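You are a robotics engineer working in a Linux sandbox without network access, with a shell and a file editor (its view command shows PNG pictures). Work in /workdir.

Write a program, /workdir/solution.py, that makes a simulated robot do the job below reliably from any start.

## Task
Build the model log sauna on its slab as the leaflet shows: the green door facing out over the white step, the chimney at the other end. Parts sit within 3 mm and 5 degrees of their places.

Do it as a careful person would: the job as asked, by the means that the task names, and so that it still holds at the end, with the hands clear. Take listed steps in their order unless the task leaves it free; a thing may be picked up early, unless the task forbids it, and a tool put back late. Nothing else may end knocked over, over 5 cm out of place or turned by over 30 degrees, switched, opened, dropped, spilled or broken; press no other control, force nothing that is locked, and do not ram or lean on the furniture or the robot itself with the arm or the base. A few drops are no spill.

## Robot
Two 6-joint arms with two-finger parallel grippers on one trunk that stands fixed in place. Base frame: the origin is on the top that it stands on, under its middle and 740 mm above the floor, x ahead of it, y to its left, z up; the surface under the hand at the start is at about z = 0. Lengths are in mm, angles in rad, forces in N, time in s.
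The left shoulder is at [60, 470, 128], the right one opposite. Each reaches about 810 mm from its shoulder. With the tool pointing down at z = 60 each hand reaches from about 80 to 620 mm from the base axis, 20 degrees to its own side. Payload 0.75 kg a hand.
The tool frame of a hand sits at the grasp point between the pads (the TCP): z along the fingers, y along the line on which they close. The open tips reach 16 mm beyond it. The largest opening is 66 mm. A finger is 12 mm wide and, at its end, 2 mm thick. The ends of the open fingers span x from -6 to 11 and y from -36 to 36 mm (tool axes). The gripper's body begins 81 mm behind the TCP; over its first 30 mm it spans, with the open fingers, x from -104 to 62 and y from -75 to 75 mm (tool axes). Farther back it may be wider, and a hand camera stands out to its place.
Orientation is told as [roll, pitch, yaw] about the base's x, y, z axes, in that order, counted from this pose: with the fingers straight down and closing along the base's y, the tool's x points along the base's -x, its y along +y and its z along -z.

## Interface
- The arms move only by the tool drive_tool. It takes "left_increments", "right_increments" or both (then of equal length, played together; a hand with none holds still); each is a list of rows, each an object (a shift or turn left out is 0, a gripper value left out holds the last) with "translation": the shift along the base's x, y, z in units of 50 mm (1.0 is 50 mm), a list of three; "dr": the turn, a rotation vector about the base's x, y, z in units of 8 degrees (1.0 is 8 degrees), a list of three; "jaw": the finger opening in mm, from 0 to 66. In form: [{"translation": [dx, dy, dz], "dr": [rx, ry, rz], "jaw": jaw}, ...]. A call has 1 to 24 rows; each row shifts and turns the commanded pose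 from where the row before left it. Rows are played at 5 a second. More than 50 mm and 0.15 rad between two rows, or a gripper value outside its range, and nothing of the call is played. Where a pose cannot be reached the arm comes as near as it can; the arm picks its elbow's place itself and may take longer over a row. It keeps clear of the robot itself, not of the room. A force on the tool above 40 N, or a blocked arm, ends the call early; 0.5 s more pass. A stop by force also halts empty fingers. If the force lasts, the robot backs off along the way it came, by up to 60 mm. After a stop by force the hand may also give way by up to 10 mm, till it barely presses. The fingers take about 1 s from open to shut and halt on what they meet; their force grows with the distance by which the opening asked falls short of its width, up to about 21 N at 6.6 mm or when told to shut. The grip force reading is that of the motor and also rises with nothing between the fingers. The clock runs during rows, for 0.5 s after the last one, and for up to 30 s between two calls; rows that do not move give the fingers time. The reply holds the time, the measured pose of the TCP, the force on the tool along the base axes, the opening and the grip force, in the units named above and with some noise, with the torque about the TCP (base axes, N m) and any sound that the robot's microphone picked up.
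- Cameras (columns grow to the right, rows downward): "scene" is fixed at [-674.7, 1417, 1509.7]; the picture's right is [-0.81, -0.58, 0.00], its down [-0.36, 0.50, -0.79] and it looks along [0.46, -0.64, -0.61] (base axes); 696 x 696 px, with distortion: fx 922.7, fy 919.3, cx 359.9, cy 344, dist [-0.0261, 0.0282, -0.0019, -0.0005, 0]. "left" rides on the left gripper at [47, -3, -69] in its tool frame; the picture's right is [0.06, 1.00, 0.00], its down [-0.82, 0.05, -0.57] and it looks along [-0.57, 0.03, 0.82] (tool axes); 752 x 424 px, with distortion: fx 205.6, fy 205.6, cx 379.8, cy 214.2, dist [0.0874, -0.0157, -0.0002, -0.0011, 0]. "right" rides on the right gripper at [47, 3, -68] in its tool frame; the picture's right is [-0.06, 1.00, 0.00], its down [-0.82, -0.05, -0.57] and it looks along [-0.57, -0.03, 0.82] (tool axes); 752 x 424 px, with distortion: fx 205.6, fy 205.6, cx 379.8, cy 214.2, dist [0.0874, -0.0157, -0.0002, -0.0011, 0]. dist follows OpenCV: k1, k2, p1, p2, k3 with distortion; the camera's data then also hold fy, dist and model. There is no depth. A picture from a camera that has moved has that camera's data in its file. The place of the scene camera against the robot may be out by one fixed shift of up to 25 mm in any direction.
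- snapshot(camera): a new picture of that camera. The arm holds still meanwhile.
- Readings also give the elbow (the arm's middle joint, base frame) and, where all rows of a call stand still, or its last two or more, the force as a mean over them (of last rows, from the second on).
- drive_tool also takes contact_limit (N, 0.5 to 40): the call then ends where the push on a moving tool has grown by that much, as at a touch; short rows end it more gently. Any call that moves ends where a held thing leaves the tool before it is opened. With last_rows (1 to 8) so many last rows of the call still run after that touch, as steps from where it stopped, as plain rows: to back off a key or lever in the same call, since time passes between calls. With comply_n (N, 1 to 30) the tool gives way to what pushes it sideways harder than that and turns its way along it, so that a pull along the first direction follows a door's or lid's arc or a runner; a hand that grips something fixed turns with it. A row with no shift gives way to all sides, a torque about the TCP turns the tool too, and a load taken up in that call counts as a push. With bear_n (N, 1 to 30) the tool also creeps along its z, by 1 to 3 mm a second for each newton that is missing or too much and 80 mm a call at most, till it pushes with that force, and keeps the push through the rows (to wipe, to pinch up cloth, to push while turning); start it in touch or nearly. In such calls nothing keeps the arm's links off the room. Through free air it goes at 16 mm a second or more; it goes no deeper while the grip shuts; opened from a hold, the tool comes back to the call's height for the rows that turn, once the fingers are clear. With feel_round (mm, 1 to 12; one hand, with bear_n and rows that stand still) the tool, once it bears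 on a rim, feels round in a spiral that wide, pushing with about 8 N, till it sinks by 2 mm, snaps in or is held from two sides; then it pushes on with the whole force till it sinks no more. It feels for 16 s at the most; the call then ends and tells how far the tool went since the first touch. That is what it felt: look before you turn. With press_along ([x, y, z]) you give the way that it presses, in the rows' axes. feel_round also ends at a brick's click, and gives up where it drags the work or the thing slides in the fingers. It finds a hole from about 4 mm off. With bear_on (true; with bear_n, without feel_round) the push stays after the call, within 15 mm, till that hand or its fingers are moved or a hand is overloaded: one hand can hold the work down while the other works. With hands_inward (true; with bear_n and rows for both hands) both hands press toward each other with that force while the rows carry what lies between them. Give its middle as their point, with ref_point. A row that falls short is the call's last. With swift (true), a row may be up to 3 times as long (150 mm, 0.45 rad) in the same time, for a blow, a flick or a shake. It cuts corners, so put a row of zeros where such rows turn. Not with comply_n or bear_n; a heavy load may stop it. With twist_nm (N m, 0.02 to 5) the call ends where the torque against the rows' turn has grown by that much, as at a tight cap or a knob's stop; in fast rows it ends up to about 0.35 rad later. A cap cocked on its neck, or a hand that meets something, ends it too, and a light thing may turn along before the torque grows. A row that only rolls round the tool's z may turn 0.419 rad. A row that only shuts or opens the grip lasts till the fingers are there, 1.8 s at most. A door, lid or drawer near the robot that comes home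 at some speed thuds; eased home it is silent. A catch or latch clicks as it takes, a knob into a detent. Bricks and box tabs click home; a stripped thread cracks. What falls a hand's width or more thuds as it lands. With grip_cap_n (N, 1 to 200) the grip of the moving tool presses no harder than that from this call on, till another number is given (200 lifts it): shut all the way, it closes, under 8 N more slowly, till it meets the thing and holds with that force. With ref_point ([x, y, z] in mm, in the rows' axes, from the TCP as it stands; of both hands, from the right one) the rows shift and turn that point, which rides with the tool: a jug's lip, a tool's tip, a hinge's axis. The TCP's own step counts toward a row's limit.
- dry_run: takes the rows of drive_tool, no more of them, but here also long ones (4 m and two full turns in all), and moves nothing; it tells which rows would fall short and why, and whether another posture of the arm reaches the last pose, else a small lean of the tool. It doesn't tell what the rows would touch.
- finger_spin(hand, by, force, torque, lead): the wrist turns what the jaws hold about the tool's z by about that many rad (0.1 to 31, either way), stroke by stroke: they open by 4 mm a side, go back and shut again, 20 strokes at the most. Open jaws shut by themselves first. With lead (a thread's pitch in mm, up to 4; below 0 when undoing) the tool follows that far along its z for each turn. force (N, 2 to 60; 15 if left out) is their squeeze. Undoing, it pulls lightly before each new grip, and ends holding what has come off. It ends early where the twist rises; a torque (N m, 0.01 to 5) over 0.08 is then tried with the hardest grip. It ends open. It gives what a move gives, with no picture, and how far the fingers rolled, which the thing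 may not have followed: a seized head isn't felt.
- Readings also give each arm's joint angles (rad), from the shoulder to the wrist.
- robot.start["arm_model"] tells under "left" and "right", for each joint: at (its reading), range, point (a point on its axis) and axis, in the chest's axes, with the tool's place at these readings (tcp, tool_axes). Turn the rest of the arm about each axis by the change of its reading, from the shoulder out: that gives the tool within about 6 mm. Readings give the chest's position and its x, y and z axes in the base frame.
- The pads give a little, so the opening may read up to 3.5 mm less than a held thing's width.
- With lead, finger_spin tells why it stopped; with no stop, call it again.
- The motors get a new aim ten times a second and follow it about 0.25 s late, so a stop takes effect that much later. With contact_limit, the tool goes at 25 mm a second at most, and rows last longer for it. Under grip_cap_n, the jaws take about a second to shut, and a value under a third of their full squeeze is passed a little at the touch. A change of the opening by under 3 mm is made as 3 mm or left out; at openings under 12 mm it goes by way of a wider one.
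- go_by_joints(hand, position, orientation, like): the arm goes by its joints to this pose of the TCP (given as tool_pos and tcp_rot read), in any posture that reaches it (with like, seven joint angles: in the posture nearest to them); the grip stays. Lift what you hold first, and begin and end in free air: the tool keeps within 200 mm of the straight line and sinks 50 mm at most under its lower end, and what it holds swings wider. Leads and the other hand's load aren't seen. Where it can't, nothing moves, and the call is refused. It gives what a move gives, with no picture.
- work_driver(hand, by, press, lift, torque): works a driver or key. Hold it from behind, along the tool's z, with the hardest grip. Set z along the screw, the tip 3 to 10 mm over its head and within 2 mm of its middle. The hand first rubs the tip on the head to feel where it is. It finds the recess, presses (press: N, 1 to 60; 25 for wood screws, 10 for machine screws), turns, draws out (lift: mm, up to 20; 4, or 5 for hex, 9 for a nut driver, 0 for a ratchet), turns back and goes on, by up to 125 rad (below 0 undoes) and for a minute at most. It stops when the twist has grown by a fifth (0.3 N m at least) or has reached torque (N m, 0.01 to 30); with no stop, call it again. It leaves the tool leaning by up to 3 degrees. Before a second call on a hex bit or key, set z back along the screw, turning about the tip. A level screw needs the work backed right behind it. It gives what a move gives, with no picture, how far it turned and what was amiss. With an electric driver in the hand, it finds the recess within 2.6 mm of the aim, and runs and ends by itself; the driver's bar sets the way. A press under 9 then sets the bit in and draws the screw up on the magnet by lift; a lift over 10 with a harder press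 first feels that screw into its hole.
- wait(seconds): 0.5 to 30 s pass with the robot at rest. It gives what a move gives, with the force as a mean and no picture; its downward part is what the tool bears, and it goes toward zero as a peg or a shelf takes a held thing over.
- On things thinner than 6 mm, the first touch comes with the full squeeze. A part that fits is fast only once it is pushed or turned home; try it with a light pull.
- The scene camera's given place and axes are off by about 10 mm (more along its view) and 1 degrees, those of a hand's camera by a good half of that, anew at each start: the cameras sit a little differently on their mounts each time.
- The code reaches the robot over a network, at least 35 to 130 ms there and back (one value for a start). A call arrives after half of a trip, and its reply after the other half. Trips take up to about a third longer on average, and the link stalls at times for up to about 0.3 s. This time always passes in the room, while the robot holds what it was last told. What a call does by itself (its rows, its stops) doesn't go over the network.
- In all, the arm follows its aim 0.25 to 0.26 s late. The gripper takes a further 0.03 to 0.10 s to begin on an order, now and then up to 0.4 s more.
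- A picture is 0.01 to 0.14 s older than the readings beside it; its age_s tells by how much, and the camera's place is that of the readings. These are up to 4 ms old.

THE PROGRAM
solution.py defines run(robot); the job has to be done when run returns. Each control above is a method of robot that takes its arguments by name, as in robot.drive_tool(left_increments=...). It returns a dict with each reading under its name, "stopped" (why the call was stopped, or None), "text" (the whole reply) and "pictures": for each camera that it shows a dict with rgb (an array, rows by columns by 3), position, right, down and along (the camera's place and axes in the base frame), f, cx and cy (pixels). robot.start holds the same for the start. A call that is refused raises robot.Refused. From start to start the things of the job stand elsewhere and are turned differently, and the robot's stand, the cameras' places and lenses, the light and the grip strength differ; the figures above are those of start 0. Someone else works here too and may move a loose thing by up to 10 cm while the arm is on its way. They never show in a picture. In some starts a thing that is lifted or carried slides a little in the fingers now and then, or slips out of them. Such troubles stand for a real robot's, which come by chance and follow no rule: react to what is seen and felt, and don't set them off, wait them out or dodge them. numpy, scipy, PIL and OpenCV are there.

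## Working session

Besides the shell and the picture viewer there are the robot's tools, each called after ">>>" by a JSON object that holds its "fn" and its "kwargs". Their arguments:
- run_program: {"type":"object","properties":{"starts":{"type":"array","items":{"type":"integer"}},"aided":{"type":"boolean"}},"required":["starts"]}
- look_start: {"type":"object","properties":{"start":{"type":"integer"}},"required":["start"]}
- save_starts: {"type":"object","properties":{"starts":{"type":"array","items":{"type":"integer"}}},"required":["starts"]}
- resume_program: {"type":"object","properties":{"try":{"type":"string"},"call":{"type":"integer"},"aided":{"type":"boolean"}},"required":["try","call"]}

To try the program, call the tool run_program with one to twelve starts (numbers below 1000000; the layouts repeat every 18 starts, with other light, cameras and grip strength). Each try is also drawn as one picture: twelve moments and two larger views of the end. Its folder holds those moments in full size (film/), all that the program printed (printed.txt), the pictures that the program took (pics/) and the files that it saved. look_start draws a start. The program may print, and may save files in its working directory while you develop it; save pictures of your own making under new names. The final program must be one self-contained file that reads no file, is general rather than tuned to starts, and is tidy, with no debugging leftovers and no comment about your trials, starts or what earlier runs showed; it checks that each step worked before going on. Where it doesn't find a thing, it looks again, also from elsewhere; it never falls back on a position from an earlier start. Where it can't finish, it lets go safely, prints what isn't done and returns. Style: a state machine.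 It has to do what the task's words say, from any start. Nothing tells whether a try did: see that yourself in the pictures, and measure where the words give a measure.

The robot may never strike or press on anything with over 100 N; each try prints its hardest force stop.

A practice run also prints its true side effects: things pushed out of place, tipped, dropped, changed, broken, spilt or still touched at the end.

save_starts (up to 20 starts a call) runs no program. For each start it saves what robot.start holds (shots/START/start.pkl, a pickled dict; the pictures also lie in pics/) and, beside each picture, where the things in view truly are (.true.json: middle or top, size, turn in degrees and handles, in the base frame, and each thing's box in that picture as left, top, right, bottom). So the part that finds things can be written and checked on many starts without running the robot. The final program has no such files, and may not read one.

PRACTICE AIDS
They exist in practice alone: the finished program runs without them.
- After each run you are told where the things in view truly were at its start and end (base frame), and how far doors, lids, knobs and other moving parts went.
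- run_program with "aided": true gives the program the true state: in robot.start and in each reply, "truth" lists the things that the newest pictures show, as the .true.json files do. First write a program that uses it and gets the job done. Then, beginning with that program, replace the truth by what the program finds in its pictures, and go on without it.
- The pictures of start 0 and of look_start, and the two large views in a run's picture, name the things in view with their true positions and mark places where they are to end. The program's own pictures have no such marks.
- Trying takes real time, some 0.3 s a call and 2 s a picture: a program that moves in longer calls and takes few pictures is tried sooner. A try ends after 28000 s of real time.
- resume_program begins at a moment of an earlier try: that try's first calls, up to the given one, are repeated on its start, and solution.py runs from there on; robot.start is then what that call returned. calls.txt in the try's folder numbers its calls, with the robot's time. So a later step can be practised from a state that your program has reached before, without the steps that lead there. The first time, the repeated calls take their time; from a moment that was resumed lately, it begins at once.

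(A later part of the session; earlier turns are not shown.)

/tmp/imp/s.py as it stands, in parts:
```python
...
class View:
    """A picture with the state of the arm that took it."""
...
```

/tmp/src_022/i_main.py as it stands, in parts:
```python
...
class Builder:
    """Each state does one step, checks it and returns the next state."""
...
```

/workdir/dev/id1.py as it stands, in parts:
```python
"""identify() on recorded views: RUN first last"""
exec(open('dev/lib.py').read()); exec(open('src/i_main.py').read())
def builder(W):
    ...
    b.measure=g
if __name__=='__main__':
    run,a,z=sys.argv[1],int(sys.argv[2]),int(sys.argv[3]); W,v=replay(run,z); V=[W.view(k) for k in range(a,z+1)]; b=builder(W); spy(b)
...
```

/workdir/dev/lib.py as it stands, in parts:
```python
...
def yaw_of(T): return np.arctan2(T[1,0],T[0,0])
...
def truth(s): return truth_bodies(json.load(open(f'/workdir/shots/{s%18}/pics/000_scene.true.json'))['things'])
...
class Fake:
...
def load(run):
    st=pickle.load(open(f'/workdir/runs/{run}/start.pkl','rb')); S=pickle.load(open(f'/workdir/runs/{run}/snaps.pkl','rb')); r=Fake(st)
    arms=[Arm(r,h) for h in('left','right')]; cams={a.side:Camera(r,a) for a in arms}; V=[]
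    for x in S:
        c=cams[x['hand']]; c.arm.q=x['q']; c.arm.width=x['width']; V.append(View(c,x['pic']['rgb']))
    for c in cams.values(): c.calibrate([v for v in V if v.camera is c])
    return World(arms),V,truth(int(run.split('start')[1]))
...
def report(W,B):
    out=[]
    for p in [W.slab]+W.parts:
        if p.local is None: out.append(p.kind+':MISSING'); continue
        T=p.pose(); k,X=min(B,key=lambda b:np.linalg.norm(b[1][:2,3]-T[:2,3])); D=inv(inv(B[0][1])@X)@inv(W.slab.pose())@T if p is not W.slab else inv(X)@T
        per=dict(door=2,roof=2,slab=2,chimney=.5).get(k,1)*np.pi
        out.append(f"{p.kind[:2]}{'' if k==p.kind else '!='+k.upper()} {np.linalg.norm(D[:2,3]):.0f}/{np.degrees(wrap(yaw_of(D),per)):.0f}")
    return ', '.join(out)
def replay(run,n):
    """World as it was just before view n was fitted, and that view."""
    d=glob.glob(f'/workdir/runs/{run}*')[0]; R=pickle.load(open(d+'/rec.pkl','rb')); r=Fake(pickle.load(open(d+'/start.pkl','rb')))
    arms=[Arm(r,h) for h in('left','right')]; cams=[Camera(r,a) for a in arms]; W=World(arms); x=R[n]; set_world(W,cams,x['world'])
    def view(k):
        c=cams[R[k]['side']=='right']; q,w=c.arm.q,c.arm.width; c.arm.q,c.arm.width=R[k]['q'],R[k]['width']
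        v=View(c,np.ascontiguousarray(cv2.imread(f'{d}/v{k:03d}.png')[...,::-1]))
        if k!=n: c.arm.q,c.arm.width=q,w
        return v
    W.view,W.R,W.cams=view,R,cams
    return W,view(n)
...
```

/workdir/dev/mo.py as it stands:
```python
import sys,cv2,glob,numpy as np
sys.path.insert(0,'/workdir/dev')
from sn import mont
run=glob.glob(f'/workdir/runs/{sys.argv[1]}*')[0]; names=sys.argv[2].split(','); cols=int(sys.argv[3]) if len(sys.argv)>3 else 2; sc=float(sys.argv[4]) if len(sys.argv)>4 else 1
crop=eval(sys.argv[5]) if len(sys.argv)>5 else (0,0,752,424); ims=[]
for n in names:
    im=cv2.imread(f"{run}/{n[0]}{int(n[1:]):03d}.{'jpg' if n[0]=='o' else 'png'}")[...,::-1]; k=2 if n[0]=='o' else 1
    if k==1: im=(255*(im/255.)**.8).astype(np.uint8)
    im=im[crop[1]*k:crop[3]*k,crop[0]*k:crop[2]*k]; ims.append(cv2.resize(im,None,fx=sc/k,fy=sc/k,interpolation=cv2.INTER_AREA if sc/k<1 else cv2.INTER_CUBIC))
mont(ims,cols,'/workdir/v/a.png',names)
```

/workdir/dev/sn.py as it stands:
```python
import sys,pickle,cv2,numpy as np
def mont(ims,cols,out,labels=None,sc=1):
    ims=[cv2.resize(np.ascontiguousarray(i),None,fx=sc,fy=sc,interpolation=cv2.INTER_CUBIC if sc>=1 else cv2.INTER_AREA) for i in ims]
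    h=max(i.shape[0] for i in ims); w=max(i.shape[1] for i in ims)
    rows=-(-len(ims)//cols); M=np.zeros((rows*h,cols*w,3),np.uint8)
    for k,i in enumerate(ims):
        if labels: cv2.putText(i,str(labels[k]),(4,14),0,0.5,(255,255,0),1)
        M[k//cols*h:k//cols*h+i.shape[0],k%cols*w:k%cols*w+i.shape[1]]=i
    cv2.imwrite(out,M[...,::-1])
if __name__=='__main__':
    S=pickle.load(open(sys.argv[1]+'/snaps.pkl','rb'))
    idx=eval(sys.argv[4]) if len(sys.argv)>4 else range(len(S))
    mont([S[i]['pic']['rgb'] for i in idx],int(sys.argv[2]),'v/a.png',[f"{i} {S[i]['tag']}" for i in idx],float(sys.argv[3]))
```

```bash
cd /workdir && awk -F'[][ ]+' '$2>=119 && $2<=160' runs/022_start101/log.txt | grep -v "glide\|settle\|lower" | cut -c1-220; awk -F'[][ ]+' '$2>=299 && $2<=326' runs/022_start101/log.txt | grep -v "glide\|settle\|lower" | cut -c1-220
```

```text
[ 119  234.9]   fit v31 sl:0.93/128 lo2:0.89/87 lo1:0.90/109 view [ 0.1 -0.1 -0.  -0.1  0.   0. ]
[ 119  234.9]   seated True [ 0.4  0.2  1.5  0.1 -0.8 -0.1]
[ 119  234.9]   fit v31 sl:0.88/129 lo2:0.90/87 lo1:0.77/112 view [ 0.  -0.1  0.  -0.1  0.   0. ]
[ 119  234.9] CHOOSE
[ 119  234.9] JOB do7 right cost 1.3 lean -7 at [-0.  -1.2  0.5] from [ 361.3 -379.7   11.9] to goal [ -0. -62.  42.]
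[ 119  234.9] APPROACH
[ 121  248.3]   go left [230. 470. 250.] [ 1.2 -2.   1.7 -1.1 -0.1 -0.9]
[ 122  253.8]   go right [ 362.4 -381.7   60.7] [-4.6 -3.4  1.8 -1.3  0.2 -0.1]
[ 124  254.9]   fit v32 do7:0.85/122 sh8:0.86/84 view [-0.  0. -0.  0. -0. -0.]
[ 124  254.9] GRIP
[ 128  259.8]   jaws 0 18.9
[ 128  259.8] LIFT
[ 131  262.4]   fit v33 do7:0.84/122 view [0. 0. 0. 0. 0. 0.]
[ 131  262.4]   fit v33 do7:0.84/120 view [0. 0. 0. 0. 0. 0.]
[ 131  262.4]   fit v33 do7:0.83/121 view [0. 0. 0. 0. 0. 0.]
[ 131  262.4]   fit v33 do7:0.47/111 view [0. 0. 0. 0. 0. 0.]
[ 131  262.4]   fit v33 do7:0.36/120 view [0. 0. 0. 0. 0. 0.]
[ 131  262.4]   load True in hand [ 0.4 -1.1  0.4  0.3  0.3  0.2] to seat  w 18.9
[ 131  262.4] CARRY
[ 133  275.2]   go right [225.7 -26.2  90.5] [ 0.1 -6.3  3.4 -0.4  1.6 -0.6]
[ 133  275.2] ALIGN
[ 135  276.3]   fit v34 sl:0.96/162 lo1:0.83/50 lo2:0.93/148 do7:0.78/104 view [-0.3  0.   0.3  0.  -0.1 -0.1]
[ 135  276.3]   fit v34 sl:0.96/162 lo1:0.83/50 lo2:0.93/148 do7:0.81/102 view [-0.3  0.   0.3  0.  -0.1 -0.1]
[ 135  276.3]   fit v34 sl:0.96/163 lo1:0.83/50 lo2:0.93/148 do7:0.81/103 view [-0.3  0.   0.3  0.  -0.1 -0.1]
[ 135  276.3]   fit v34 sl:0.90/164 lo1:0.83/51 lo2:0.80/166 do7:0.65/94 view [-0.3  0.   0.3  0.  -0.1 -0.1]
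[ 135  276.3]   fit v34 sl:0.90/165 lo1:0.83/49 lo2:0.80/166 do7:0.52/107 view [-0.3  0.   0.3  0.  -0.1 -0.1]
[ 135  276.3]   load True in hand [ 1.  -1.2  0.3  0.2  0.1  0.2] to seat [ 5.1 -0.2 43.2 -1.5 -0.5 -0.4] w 18.9
[ 139  283.2]   fit v35 sl:0.97/173 lo1:0.90/27 lo2:1.00/84 do7:0.70/92 view [-0.2 -0.2  0.3 -0.  -0.  -0.1]
[ 139  283.2]   fit v35 sl:0.97/173 lo1:0.90/27 lo2:1.00/84 do7:0.78/95 view [-0.2 -0.3  0.3 -0.  -0.  -0.1]
[ 139  283.2]   fit v35 sl:0.97/173 lo1:0.90/27 lo2:1.00/84 do7:0.79/94 view [-0.2 -0.3  0.3 -0.  -0.  -0.1]
[ 139  283.2]   fit v35 sl:0.93/174 lo1:0.90/27 lo2:0.83/93 do7:0.55/78 view [-0.2 -0.2  0.3 -0.  -0.  -0.1]
[ 139  283.2]   fit v35 sl:0.93/173 lo1:0.90/27 lo2:0.83/92 do7:0.42/97 view [-0.2 -0.2  0.3 -0.  -0.  -0.1]
[ 139  283.2]   load True in hand [ 0.3 -1.1  1.1 -0.  -0.2  0.2] to seat [ 1.5  0.1  8.1  0.5 -0.5 -0. ] w 18.9
[ 143  289.3]   fit v36 sl:0.95/175 lo1:0.93/30 lo2:1.00/83 do7:0.82/92 view [ 0.3  0.   0.2  0.  -0.  -0.1]
[ 143  289.3]   fit v36 sl:0.96/174 lo1:0.96/29 lo2:1.00/83 do7:0.83/90 view [ 0.3  0.   0.2  0.  -0.  -0.1]
[ 143  289.3]   fit v36 sl:0.96/174 lo1:0.96/29 lo2:1.00/83 do7:0.78/94 view [ 0.3  0.   0.2  0.  -0.  -0.1]
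[ 143  289.3]   fit v36 sl:0.92/176 lo1:0.96/28 lo2:0.83/91 do7:0.54/80 view [ 0.3  0.   0.2  0.  -0.  -0.1]
[ 143  289.3]   fit v36 sl:0.93/174 lo1:0.97/28 lo2:0.83/91 do7:0.43/76 view [ 0.3  0.   0.2  0.  -0.  -0.1]
[ 143  289.3]   load True in hand [ 0.3 -1.1  1.  -0.4 -0.2  0.3] to seat [ 0.7 -0.5  7.6  1.3 -0.3  0.2] w 18.9
[ 146  294.4]   fit v37 sl:0.95/178 lo1:0.94/31 lo2:1.00/82 do7:0.88/100 view [ 0.3  0.1  0.3 -0.  -0.  -0.1]
[ 146  294.4]   fit v37 sl:0.95/177 lo1:0.94/31 lo2:1.00/83 do7:0.88/99 view [ 0.3  0.1  0.3 -0.  -0.  -0.1]
[ 146  294.4]   fit v37 sl:0.95/177 lo1:0.94/31 lo2:1.00/83 do7:0.88/101 view [ 0.3  0.1  0.3 -0.  -0.  -0.1]
[ 146  294.4]   fit v37 sl:0.91/179 lo1:0.94/31 lo2:0.83/90 do7:0.47/83 view [ 0.3  0.1  0.3 -0.  -0.  -0.1]
[ 146  294.4]   fit v37 sl:0.91/179 lo1:0.94/31 lo2:0.83/90 do7:0.51/101 view [ 0.3  0.1  0.3 -0.  -0.  -0.1]
[ 146  294.4]   load True in hand [ 0.3 -1.1  1.1 -0.4 -0.1  0.3] to seat [-2.   0.1  7.9  1.2  0.6 -0.1] w 18.9
[ 153  303.5] SEAT
[ 155  305.5] RELEASE
[ 156  306.9]   jaws 40 40.9
[ 157  308.4] VERIFY
[ 159  309.4]   fit v38 sl:0.88/212 lo1:0.87/67 lo2:0.96/86 do7:0.82/104 view [ 0.2 -0.  -0.1  0.  -0.1  0. ]
[ 159  309.4]   seated True [ 0.6 -0.2  0.5  0.1 -0.1 -0.4]
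[ 159  309.4]   fit v38 sl:0.88/211 lo1:0.88/69 lo2:0.96/85 do7:0.76/101 view [ 0.1 -0.  -0.1  0.  -0.1  0. ]
[ 159  309.4] CHOOSE
[ 159  309.4] JOB sh8 right cost 2.0 lean 15 at [15.   0.   0.5] from [ 229.1 -386.7   10.9] to goal [ 0. 78. 42.]
[ 159  309.4] APPROACH
[ 299  562.4]   fit v66 sl:0.89/79 lo1:0.75/11 lo2:0.89/47 lo4:0.77/96 lo5:0.84/24 do7:0.00/1 sh8:0.65/36 do6:0.92/106 view [-0.5  0.   0.1  0.1  0.   0.1]
[ 299  562.4]   seated True [ 0.7  0.5  0.5  0.3 -0.5 -0.1]
[ 299  562.4]   fit v66 sl:0.94/79 lo1:0.77/11 lo2:0.95/46 lo4:0.88/99 lo5:0.86/24 do7:0.00/1 sh8:0.63/37 do6:0.96/107 view [-0.4  0.1  0.1  0.1  0.   0.1]
[ 299  562.4] CHOOSE
[ 299  562.4] JOB sh9 left cost 2.3 lean 22 at [0.  0.  0.5] from [257.7 407.   11.7] to goal [-0. 78. 66.]
[ 299  562.4] APPROACH
[ 301  574.2]   go left [260.8 402.1  58.4] [-1.8 -2.6  2.2 -0.9  0.9  0.3]
[ 303  575.3]   fit v67 sh9:0.87/144 view [ 0. -0.  0. -0.  0.  0.]
[ 303  575.3] GRIP
[ 306  579.2]   jaws 0 21.3
[ 306  579.2] LIFT
[ 309  581.7]   fit v68 sh9:0.85/148 view [0. 0. 0. 0. 0. 0.]
[ 309  581.7]   fit v68 sh9:0.87/147 view [0. 0. 0. 0. 0. 0.]
[ 309  581.7]   fit v68 sh9:0.85/144 view [0. 0. 0. 0. 0. 0.]
[ 309  581.7]   fit v68 sh9:0.39/149 view [0. 0. 0. 0. 0. 0.]
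[ 309  581.7]   fit v68 sh9:0.36/148 view [0. 0. 0. 0. 0. 0.]
[ 309  581.7]   load True in hand [ 2.4 -1.3 -0.4  0.2  0.1  0.1] to seat  w 21.3
[ 309  581.7] CARRY
[ 311  590.5]   go left [367.  -25.4 114.1] [-0.5  4.7  5.7  2.4 -0.   0.1]
[ 311  590.5] ALIGN
[ 313  591.5]   fit v69 sl:0.97/74 lo1:0.00/0 lo2:0.94/31 lo4:0.99/76 lo5:0.46/6 do6:0.93/67 do7:0.67/10 sh8:0.00/0 sh9:0.85/114 view [-0.2  0.3  0.2 -0.   0.1  0.1]
[ 313  591.5]   fit v69 sl:0.98/73 lo1:0.00/0 lo2:0.94/31 lo4:0.98/76 lo5:0.48/5 do6:0.93/67 do7:0.78/11 sh8:0.00/0 sh9:0.84/112 view [-0.2  0.3  0.2 -0.   0.1  0.1]
[ 313  591.5]   fit v69 sl:0.97/73 lo1:0.00/0 lo2:0.94/31 lo4:0.98/75 lo5:0.46/6 do6:0.93/67 do7:0.67/10 sh8:0.00/0 sh9:0.88/112 view [-0.2  0.4  0.2 -0.   0.1  0.1]
[ 313  591.5]   fit v69 sl:0.91/76 lo1:0.00/0 lo2:0.84/28 lo4:0.88/80 lo5:0.46/4 do6:0.93/65 do7:0.78/12 sh8:0.00/3 sh9:0.42/112 view [-0.2  0.4  0.2 -0.   0.1  0.1]
[ 313  591.5]   fit v69 sl:0.91/76 lo1:0.00/0 lo2:0.84/28 lo4:0.88/79 lo5:0.46/4 do6:0.93/65 do7:0.82/11 sh8:0.00/3 sh9:0.44/113 view [-0.2  0.4  0.2 -0.   0.1  0.1]
[ 313  591.5]   load True in hand [ 2.6 -1.3  0.2  0.1 -0.5  0.2] to seat [ 5.2  1.  45.9 -0.  -1.7 -0. ] w 21.3
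[ 320  602.4]   fit v70 sl:0.92/78 lo1:0.43/3 lo2:0.94/42 lo4:0.80/91 lo5:0.95/10 do6:0.84/39 do7:0.75/11 sh8:0.00/0 sh9:0.84/102 view [-0.   0.3  0.3  0.   0.1  0.1]
[ 320  602.4]   fit v70 sl:0.92/78 lo1:0.43/3 lo2:0.94/42 lo4:0.79/90 lo5:0.96/11 do6:0.82/39 do7:0.75/11 sh8:0.00/0 sh9:0.83/103 view [-0.1  0.3  0.3  0.   0.1  0.1]
[ 320  602.4]   fit v70 sl:0.92/78 lo1:0.43/3 lo2:0.94/42 lo4:0.79/90 lo5:0.96/10 do6:0.82/39 do7:0.75/11 sh8:0.00/0 sh9:0.86/103 view [-0.1  0.3  0.3  0.   0.1  0.1]
[ 320  602.4]   fit v70 sl:0.89/80 lo1:0.50/1 lo2:0.94/41 lo4:0.80/95 lo5:0.84/15 do6:0.83/39 do7:0.77/11 sh8:0.00/4 sh9:0.50/96 view [-0.1  0.3  0.3  0.   0.1  0. ]
[ 320  602.4]   fit v70 sl:0.88/80 lo1:0.50/1 lo2:0.94/41 lo4:0.79/95 lo5:0.84/15 do6:0.81/39 do7:0.62/12 sh8:0.00/4 sh9:0.53/93 view [-0.1  0.3  0.3  0.   0.1  0.1]
[ 320  602.4]   load True in hand [ 2.5 -1.3  0.3  0.  -0.5  0.2] to seat [-1.  -1.   8.2  0.4  0.9  0.3] w 21.3
[ 320  602.4] SEAT
[ 322  609.6] RELEASE
[ 323  610.8]   jaws 38 38.5
[ 324  612.2] VERIFY
[ 326  613.3]   fit v71 sl:0.94/95 lo1:0.42/10 lo2:0.99/35 lo4:0.98/83 lo5:0.94/25 do6:0.89/65 do7:0.73/9 sh8:0.00/0 sh9:0.75/112 view [-0.2  0.2 -0.  -0.   0.1  0. ]
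[ 326  613.3]   seated True [ 0.2  0.   0.   0.   0.3 -0.2]
[ 326  613.3]   fit v71 sl:0.94/95 lo1:0.97/10 lo2:0.95/35 lo4:0.98/82 lo5:0.94/26 do6:0.90/65 do7:0.75/10 sh8:0.00/0 sh9:0.74/110 view [-0.2  0.2 -0.  -0.   0.1  0. ]
[ 326  613.3] CHOOSE
[ 326  613.3] JOB lo3 left cost 0.8 lean 0 at [0.  0.  0.5] from [336.3 250.6  11.7] to goal [-55.   8.  78.]
[ 326  613.3] APPROACH
```

```bash
cd /workdir && python dev/mo.py 022_start101 v32,v67,v33,v68 2 1.0
```

```text
(no output)
```

View /workdir/v/a.png

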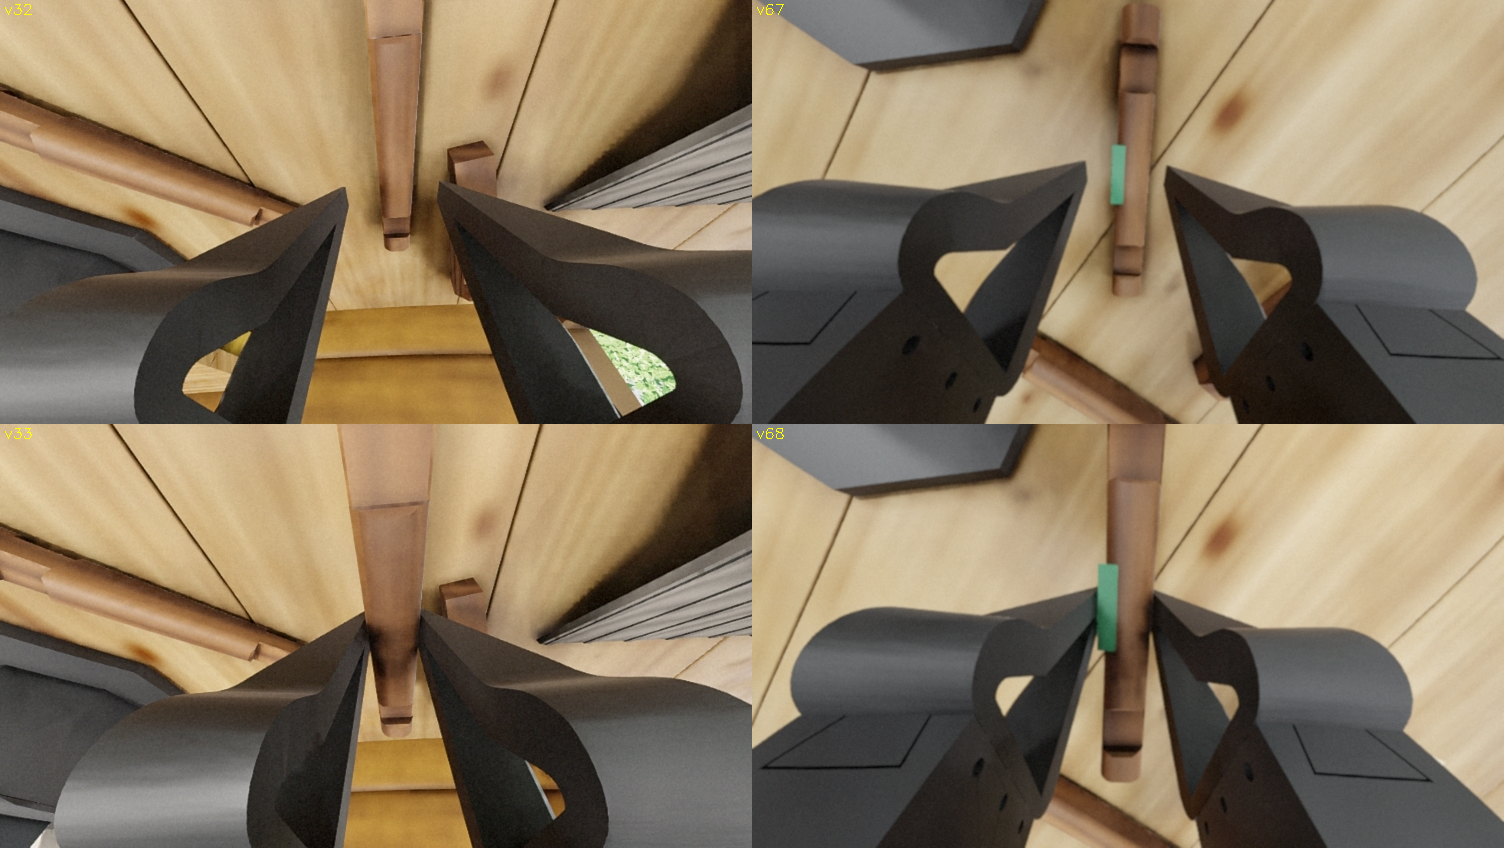

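```bash
cd /workdir && export OMP_NUM_THREADS=1 OPENBLAS_NUM_THREADS=1 && cat > dev/sv1.py <<'E'
"""replays the survey of recorded runs; prints door/short guesses"""
exec(open('dev/lib.py').read()); exec(open('src/i_main.py').read())
def survey(run, verbose=False):
    d=glob.glob(f'/workdir/runs/{run}*')[0]; R=pickle.load(open(d+'/rec.pkl','rb')); b=Builder(Fake(pickle.load(open(d+'/start.pkl','rb'))))
    def sweep(arm):
        out=[]
        for k in range(20):
            if R[k]['side']==arm.side:
                arm.q,arm.width=R[k]['q'],R[k]['width']; out.append(View(b.cameras[arm],np.ascontiguousarray(cv2.imread(f'{d}/v{k:03d}.png')[...,::-1])))
        return out
    b.sweep=sweep; b.go=lambda *a,**k:None; b.survey(); return b,truth(int(d.split('start')[1]))
if __name__=='__main__':
    _trials=trials; V=len(sys.argv)==2
    def trials(world,views,kind,T):
        for tally,fitted in _trials(world,views,kind,T):
            if V and kind in('door','short') and tally.score>.5: print('   ',kind,fitted[:2,3],round(np.degrees(yaw_of(fitted))),f'score {tally.score:.2f} mark {tally.mark:.2f}/{tally.sums[3,1]:.0f} seen {tally.seen:.0f}')
            yield tally,fitted
    for run in sys.argv[1:]:
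        t=time.time(); b,B=survey(run); print(run,round(time.time()-t),report(b.world,B),flush=True)
E
python dev/sv1.py 022_start101
```

```text
    short [ 230.91 -386.89] -40 score 0.88 mark 0.00/0 seen 158
    short [ 361.97 -378.33] 86 score 0.97 mark 0.00/0 seen 188
    short [341.5  398.29] -91 score 0.84 mark 0.00/0 seen 156
    short [256.86 407.36] -57 score 0.70 mark 0.00/0 seen 134
    short [260.42 410.05] -53 score 0.55 mark 0.00/0 seen 140
    short [255.09 406.34] -58 score 0.69 mark 0.00/0 seen 136
    short [259.79 409.1 ] -59 score 0.73 mark 0.00/0 seen 136
    short [407.38 387.91] 84 score 0.58 mark 0.00/0 seen 184
    short [405.01 388.38] 83 score 0.57 mark 0.00/0 seen 179
    short [ 412.35 -469.05] -84 score 0.61 mark 0.00/0 seen 202
    short [ 416.54 -468.56] -81 score 0.53 mark 0.00/0 seen 174
    short [ 406.45 -469.48] -90 score 0.50 mark 0.00/0 seen 179
    short [ 409.72 -469.48] -83 score 0.59 mark 0.00/0 seen 198
    short [353.88 250.79] -3 score 0.59 mark 0.00/0 seen 168
    short [353.93 252.69] -3 score 0.58 mark 0.00/0 seen 173
    short [353.14 249.  ] -3 score 0.56 mark 0.00/0 seen 165
    short [352.89 249.11] -3 score 0.58 mark 0.00/0 seen 174
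    short [304.49 203.61] 1 score 0.61 mark 0.00/0 seen 141
    short [305.73 201.42] 0 score 0.54 mark 0.00/0 seen 141
    short [303.09 205.66] 0 score 0.68 mark 0.00/0 seen 136
    short [167.26 117.68] 5 score 0.52 mark 0.00/0 seen 237
    short [167.11 119.6 ] 7 score 0.52 mark 0.00/0 seen 238
    short [167.58 115.31] 6 score 0.54 mark 0.00/0 seen 235
    short [167.09 119.65] 5 score 0.53 mark 0.00/0 seen 236
    short [167.24 115.46] 7 score 0.55 mark 0.00/0 seen 236
    short [ 312.08 -259.88] 3 score 0.83 mark 0.00/0 seen 150
    short [ 261.52 -215.02] -2 score 0.61 mark 0.00/0 seen 167
    short [ 261.54 -216.36] -3 score 0.64 mark 0.00/0 seen 161
    short [ 261.35 -212.45] -3 score 0.64 mark 0.00/0 seen 164
    door [257.34 407.59] -57 score 0.77 mark 0.80/25 seen 143
    door [256.29 407.17] 123 score 0.67 mark 0.44/20 seen 144
    door [258.74 408.38] 122 score 0.64 mark 0.39/19 seen 142
    door [254.5  406.06] 122 score 0.63 mark 0.35/22 seen 145
    door [259.55 409.26] 126 score 0.53 mark 0.48/25 seen 154
    door [ 361.34 -378.28] 86 score 0.90 mark 0.70/28 seen 194
    door [ 363.   -378.24] -94 score 0.84 mark 0.62/35 seen 202
    door [ 231.56 -385.98] -40 score 0.81 mark 0.44/28 seen 182
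    door [ 230.29 -387.71] 138 score 0.72 mark 0.27/28 seen 170
    door [340.94 398.39] -91 score 0.89 mark 0.96/26 seen 169
    door [339.61 398.31] 89 score 0.78 mark 0.51/20 seen 166
    door [408.26 387.72] -97 score 0.53 mark 0.51/30 seen 194
    door [405.74 388.33] -97 score 0.52 mark 0.48/29 seen 196
    door [ 415.25 -468.68] -84 score 0.54 mark 0.53/30 seen 204
    door [ 412.2  -469.27] -83 score 0.57 mark 0.52/31 seen 215
    door [ 412.88 -468.99] 96 score 0.57 mark 0.43/29 seen 215
    door [ 410.31 -469.39] 97 score 0.56 mark 0.40/29 seen 212
    door [352.96 251.43] -3 score 0.54 mark 0.38/32 seen 182
    door [352.91 249.58] -3 score 0.54 mark 0.35/34 seen 184
    door [352.69 249.62] -3 score 0.54 mark 0.34/34 seen 185
    door [353.06 250.36] 177 score 0.52 mark 0.18/28 seen 187
    door [352.71 248.55] 177 score 0.50 mark 0.20/28 seen 188
    door [301.21 205.31] 0 score 0.57 mark 0.44/29 seen 152
    door [301.9  207.47] 1 score 0.55 mark 0.50/27 seen 151
    door [302.06 202.66] -2 score 0.54 mark 0.53/28 seen 152
    door [301.68 207.65] -1 score 0.56 mark 0.49/29 seen 153
    door [303.  203.7] 180 score 0.50 mark 0.53/18 seen 148
    door [302.37 200.12] -177 score 0.56 mark 0.65/17 seen 134
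    door [301.77 205.94] 179 score 0.63 mark 0.37/17 seen 143
    door [303.57 200.5 ] 177 score 0.51 mark 0.64/16 seen 144
    door [301.21 206.03] -179 score 0.62 mark 0.41/18 seen 146
    door [166.91 120.38] 6 score 0.53 mark 0.43/28 seen 245
    door [167.37 116.55] 5 score 0.52 mark 0.39/29 seen 242
    door [166.8 120.5] 5 score 0.52 mark 0.40/28 seen 244
    door [167.75 114.77] -174 score 0.52 mark 0.54/42 seen 252
    door [ 311.94 -259.35] 3 score 0.79 mark 0.42/17 seen 157
    door [ 312.06 -260.64] -177 score 0.76 mark 0.54/26 seen 157
    door [ 261.56 -214.8 ] -2 score 0.58 mark 0.42/22 seen 173
    door [ 261.32 -216.5 ] -2 score 0.58 mark 0.43/22 seen 169
    door [ 261.46 -211.93] -3 score 0.56 mark 0.39/21 seen 168
    door [ 261.38 -215.87] 178 score 0.56 mark 0.33/29 seen 183
    door [ 261.29 -212.91] 177 score 0.53 mark 0.22/29 seen 178
    door [ 262.48 -219.57] 175 score 0.50 mark 0.66/30 seen 180
022_start101 83 sl 3/-1, lo 3/1, lo 2/1, lo 1/0, lo 2/-0, lo 2/0, lo 1/0, do 4/0, do!=SHORT 3/0, sh 3/1, sh!=DOOR 3/-0, ga 4/0, ga 3/1, be 2/1, ro 4/1, ch 1/1
```

```bash
cd /workdir; awk -F'[][ ]+' '$2>=385 && $2<=412' runs/022_start104/log.txt | grep -v "^\[.*\]     " | cut -c1-200 | grep -v "  fit"; echo; awk -F'[][ ]+' '$2>=179 && $2<=203' runs/022_start106/log.txt | grep -v "^\[.*\]     " | cut -c1-200 | grep -v "  fit"; echo;  awk -F'[][ ]+' '$2>=440 && $2<=476' runs/022_start109/log.txt | grep -v "^\[.*\]     " | cut -c1-200 | grep -v "  fit"
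```

```text
[ 385  758.7]   glide [ 0.2 -0.2 -1.4  0.2  0.1 -0. ]
[ 385  758.7] VERIFY
[ 387  759.7]   seated True [ 0.2 -0.4  1.1 -0.1 -0.8  0.1]
[ 387  759.7] CHOOSE
[ 387  759.7] JOB lo1 right cost 1.8 lean -7 at [30.  -0.   0.5] from [132.6 -43.2  11.8] to goal [55.  8. 78.]
[ 387  759.7] APPROACH
[ 389  773.2]   go left [230. 470. 250.] [ 1.2 -2.8  3.  -1.  -0.4 -0.5]
[ 390  778.3]   go right [132.1 -71.3  60.7] [ 1.7 -7.3  8.4 -0.5  1.4 -0.7]
[ 392  779.3]   FORGET lo1 [132.6 -43.2  11.8]
[ 392  779.3] SEARCH
[ 393  786.4] NOTE right hand out of reach, approached as far as the arm can: row 20 (row 20: joint 5 at its end (1 is at the shoulder); short by 19.0 mm and 0.035 rad)
[ 393  786.4]   go right [  55.5 -234.1  442.6] [  5.1 -18.5 -21.8  -2.8  -0.9   9. ]
[ 396  789.3] NOTE right hand out of reach, approached as far as the arm can: row 1 (row 1: joint 5 at its end (1 is at the shoulder); short by 30.0 mm and 0.0 rad)
[ 396  789.3]   go right [ 116.  -122.8  180.7] [ -55.7 -139.9  239.    -1.3   -2.3  -60.8]
[ 399  792.6] NOTE right hand out of reach, approached as far as the arm can: row 1 (row 1: joint 5 at its end (1 is at the shoulder); short by 31.0 mm and 0.0 rad)
[ 399  792.6]   go right [201.7 -86.1 180.7] [-139.8 -185.4  237.4    0.3   -2.9 -130.9]
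[ 402  795.3] NOTE right hand out of reach, approached as far as the arm can: row 1 (row 1: joint 5 at its end (1 is at the shoulder); short by 38.0 mm and 0.0 rad)
[ 402  795.3]   go right [ 115.2 -131.8  347.4] [ -52.2 -145.8   69.2   23.1  -22.2  -58.7]
[ 404  796.3]   LOCATE lo1 8 True (array([132.7, -44.2,  11.7]), 'z axis', array([ 0.,  0., 10.]))
[ 404  796.3] CHOOSE
[ 404  796.3] JOB lo1 right cost 1.4 lean -15 at [15.  -0.   0.5] from [132.7 -44.2  11.7] to goal [55.  8. 78.]
[ 404  796.3] APPROACH
[ 405  825.0] NOTE right hand out of reach, approached as far as the arm can: row 1 (row 1: joint 5 at its end (1 is at the shoulder); short by 38.0 mm and 0.0 rad)
[ 405  825.0] RECOVER
[ 407  827.3] NOTE right hand out of reach, approached as far as the arm can: row 1 (row 1: joint 5 at its end (1 is at the shoulder); short by 8.0 mm and 0.0 rad)
[ 407  827.3]   glide [  4.3 148.5 -25.5   0.5   0.2  -0.1]
[ 407  827.3] CHOOSE
[ 407  827.3] JOB lo1 right cost 1.4 lean -15 at [15.  -0.   0.5] from [132.7 -44.2  11.7] to goal [55.  8. 78.]
[ 407  827.3] APPROACH
[ 408  830.9] NOTE right hand out of reach, approached as far as the arm can: row 1 (row 1: joint 5 at its end (1 is at the shoulder); short by 30.0 mm and 0.0 rad)
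[ 408  830.9] RECOVER
[ 410  833.2] NOTE right hand out of reach, approached as far as the arm can: row 1 (row 1: joint 5 at its end (1 is at the shoulder); short by 9.0 mm and 0.0 rad)
[ 410  833.2]   glide [  7.1 164.7 -24.4   0.8   0.4  -0. ]
[ 410  833.2] CHOOSE
[ 410  833.2] JOB lo1 right cost 1.4 lean -15 at [15.  -0.   0.5] from [132.7 -44.2  11.7] to goal [55.  8. 78.]
[ 410  833.2] APPROACH
[ 411  836.7] NOTE right hand out of reach, approached as far as the arm can: row 1 (row 1: joint 5 at its end (1 is at the shoulder); short by 33.0 mm and 0.0 rad)
[ 411  836.7] RECOVER

[ 179  359.8]   load True in hand [-0.5 -0.   1.1 -0.   0.1  0.2] to seat  w 21.4
[ 179  359.8] ACCIDENT do7 (5, -14, 0.15)
[ 180  366.1]   go left [143.2 -31.5  79.5] [-1.5  4.2  6.1  2.4 -0.8 -0.4]
[ 181  367.6]   jaws 48 48.5
[ 181  367.6]   FORGET do7 [142.9 -31.9  78. ]
[ 181  367.6] RECOVER
[ 183  370.3]   glide [-0.3 -1.2 -3.6  0.4  0.1  0. ]
[ 183  370.3] CHOOSE
[ 183  370.3] SEARCH
[ 184  375.0] NOTE left hand out of reach, approached as far as the arm can: row 3 (row 3: joint 5 at its end (1 is at the shoulder); short by 5.0 mm and 0.0 rad)
[ 184  375.0]   go left [214.4   6.3 217.8] [ -70.1  -30.2   31.3  -12.3  -20.  -128.3]
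[ 188  387.3]   go left [130.8  49.7 334.8] [-2.7 -3.3 -5.7  2.8  0.7 -0.2]
[ 191  393.6] NOTE left hand out of reach, approached as far as the arm can: row 14 (row 14: joint 5 at its end (1 is at the shoulder); short by 21.0 mm and 0.035 rad)
[ 191  393.6]   go left [ 60.8 213.6 438.9] [ -0.9  27.5 -16.8   2.3   2.1  -8.6]
[ 194  396.6] NOTE left hand out of reach, approached as far as the arm can: row 1 (row 1: joint 5 at its end (1 is at the shoulder); short by 19.0 mm and 0.0 rad)
[ 194  396.6]   go left [117.5 126.3 343.3] [-57.  127.6  76.8 -20.9 -19.8  59.8]
[ 196  397.7]   LOCATE do7 12 True (array([ -47.3, -130.3,  158. ]), 'z axis', array([10. , -0. ,  0.2]))
[ 196  397.7] CHOOSE
[ 196  397.7] JOB do7 right cost 0.7 lean 0 at [ 8.  -1.3  0.5] from [ -47.3 -130.3  158. ] to goal [ -0. -62.  42.]
[ 196  397.7] APPROACH
[ 197  427.8] NOTE left hand out of reach, approached as far as the arm can: row 1 (row 1: joint 5 at its end (1 is at the shoulder); short by 25.0 mm and 0.0 rad)
[ 197  427.8] RECOVER
[ 199  430.2] NOTE left hand out of reach, approached as far as the arm can: row 1 (row 1: joint 5 at its end (1 is at the shoulder); short by 8.0 mm and 0.0 rad)
[ 199  430.2]   glide [   2.1 -189.6  -24.9   -0.7    0.     0.3]
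[ 199  430.2] CHOOSE
[ 199  430.2] JOB do7 right cost 0.7 lean 0 at [ 8.  -1.3  0.5] from [ -47.3 -130.3  158. ] to goal [ -0. -62.  42.]
[ 199  430.2] APPROACH
[ 200  432.8] NOTE left hand out of reach, approached as far as the arm can: row 1 (row 1: joint 5 at its end (1 is at the shoulder); short by 31.0 mm and 0.0 rad)
[ 200  432.8] RECOVER
[ 202  435.2] NOTE left hand out of reach, approached as far as the arm can: row 1 (row 1: joint 5 at its end (1 is at the shoulder); short by 9.0 mm and 0.0 rad)
[ 202  435.2]   glide [   6.2 -217.4  -25.    -0.5    0.2   -0. ]
[ 202  435.2] CHOOSE
[ 202  435.2] JOB do7 right cost 0.7 lean 0 at [ 8.  -1.3  0.5] from [ -47.3 -130.3  158. ] to goal [ -0. -62.  42.]
[ 202  435.2] APPROACH
[ 203  437.9] NOTE left hand out of reach, approached as far as the arm can: row 1 (row 1: joint 5 at its end (1 is at the shoulder); short by 40.0 mm and 0.0 rad)
[ 203  437.9] RECOVER

[ 441  813.7]   go right [ 160. -230.  230.] [-0.  -5.1  3.5 -0.8 -0.9  0.2]
[ 443  814.7]   LOCATE ga11 4 False 
[ 443  814.7] INSPECT
[ 444  848.7]   go right [ 205.  -600.   177.9] [ 0.7  1.3  3.3 -0.7  0.6  0.8]
[ 448  857.5]   go right [ 113.4 -594.1  177.9] [ 0.4  0.   3.8 -0.1 -1.4  0.2]
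[ 452  869.6] NOTE right hand out of reach, approached as far as the arm can: row 12 (row 12: joint 5 at its end (1 is at the shoulder); short by 17.0 mm and 0.052 rad)
[ 452  869.6]   go right [  59.8 -467.9  442.6] [ -33.1  -45.4 -114.   -26.9    6.2  123.7]
[ 455  873.7] NOTE right hand out of reach, approached as far as the arm can: row 1 (row 1: joint 5 at its end (1 is at the shoulder); short by 28.0 mm and 0.0 rad)
[ 455  873.7]   go right [  68.3 -488.2  440.8] [ -40.7  -23.7 -111.5   -2.7   11.3 -163.5]
[ 457  874.8]   LOCATE ga11 5 False 
[ 457  874.8] INSPECT
[ 458  891.9] NOTE right hand out of reach, approached as far as the arm can: row 1 (row 1: joint 5 at its end (1 is at the shoulder); short by 30.0 mm and 0.0 rad)
[ 458  891.9]   go right [  59.6 -464.6  442.6] [ -30.7  -45.6 -112.9   -6.1  -22.7  -53.3]
[ 461  894.7] NOTE right hand out of reach, approached as far as the arm can: row 1 (row 1: joint 5 at its end (1 is at the shoulder); short by 41.0 mm and 0.0 rad)
[ 461  894.7]   go right [  11.  -628.6  317.2] [  19.4  120.    12.1    9.   -26.1 -121.9]
[ 464  902.4] NOTE right hand out of reach, approached as far as the arm can: row 1 (row 1: joint 5 at its end (1 is at the shoulder); short by 24.0 mm and 0.0 rad)
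[ 464  902.4]   go right [  44.8 -492.7  442.6] [ -13.8  -15.1 -114.2  -26.5   19.6  163.1]
[ 467  906.8] NOTE right hand out of reach, approached as far as the arm can: row 1 (row 1: joint 5 at its end (1 is at the shoulder); short by 22.0 mm and 0.0 rad)
[ 467  906.8]   go right [  59.8 -470.6  440.8] [ -27.5  -35.6 -113.6    0.3    9.4 -123.1]
[ 469  907.8]   LOCATE ga11 6 True (array([ -23.1, -694.5,    0. ]), 'z axis', array([ 0.,  0., 10.]))
[ 469  907.8] INSPECT
[ 469  907.8] CHOOSE
[ 469  907.8] JOB ga10 right cost 0.9 lean -7 at [ 0.  0. 33.] from [ 479.5 -470.1   -1. ] to goal [  0.  -62.   78.3]
[ 469  907.8] APPROACH
[ 470  928.0] NOTE right hand out of reach, approached as far as the arm can: row 1 (row 1: joint 5 at its end (1 is at the shoulder); short by 29.0 mm and 0.0 rad)
[ 470  928.0] RECOVER
[ 472  930.5] NOTE right hand out of reach, approached as far as the arm can: row 1 (row 1: joint 5 at its end (1 is at the shoulder); short by 12.0 mm and 0.017 rad)
[ 472  930.5]   glide [-19.7 -26.  -25.   -0.    0.4   0.1]
[ 472  930.5] CHOOSE
[ 472  930.5] JOB ga10 right cost 0.9 lean -7 at [ 0.  0. 33.] from [ 479.5 -470.1   -1. ] to goal [  0.  -62.   78.3]
[ 472  930.5] APPROACH
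[ 473  936.1] NOTE right hand out of reach, approached as far as the arm can: row 1 (row 1: joint 5 at its end (1 is at the shoulder); short by 23.0 mm and 0.0 rad)
[ 473  936.1] RECOVER
[ 475  938.5] NOTE right hand out of reach, approached as far as the arm can: row 1 (row 1: joint 5 at its end (1 is at the shoulder); short by 12.0 mm and 0.017 rad)
[ 475  938.5]   glide [-32.9 -41.9 -24.5  -0.3   0.1  -0.1]
[ 475  938.5] CHOOSE
[ 475  938.5] JOB ga10 right cost 0.9 lean -7 at [ 0.  0. 33.] from [ 479.5 -470.1   -1. ] to goal [  0.  -62.   78.3]
[ 475  938.5] APPROACH
[ 476  943.2] NOTE right hand out of reach, approached as far as the arm can: row 1 (row 1: joint 5 at its end (1 is at the shoulder); short by 44.0 mm and 0.0 rad)
[ 476  943.2] RECOVER
```

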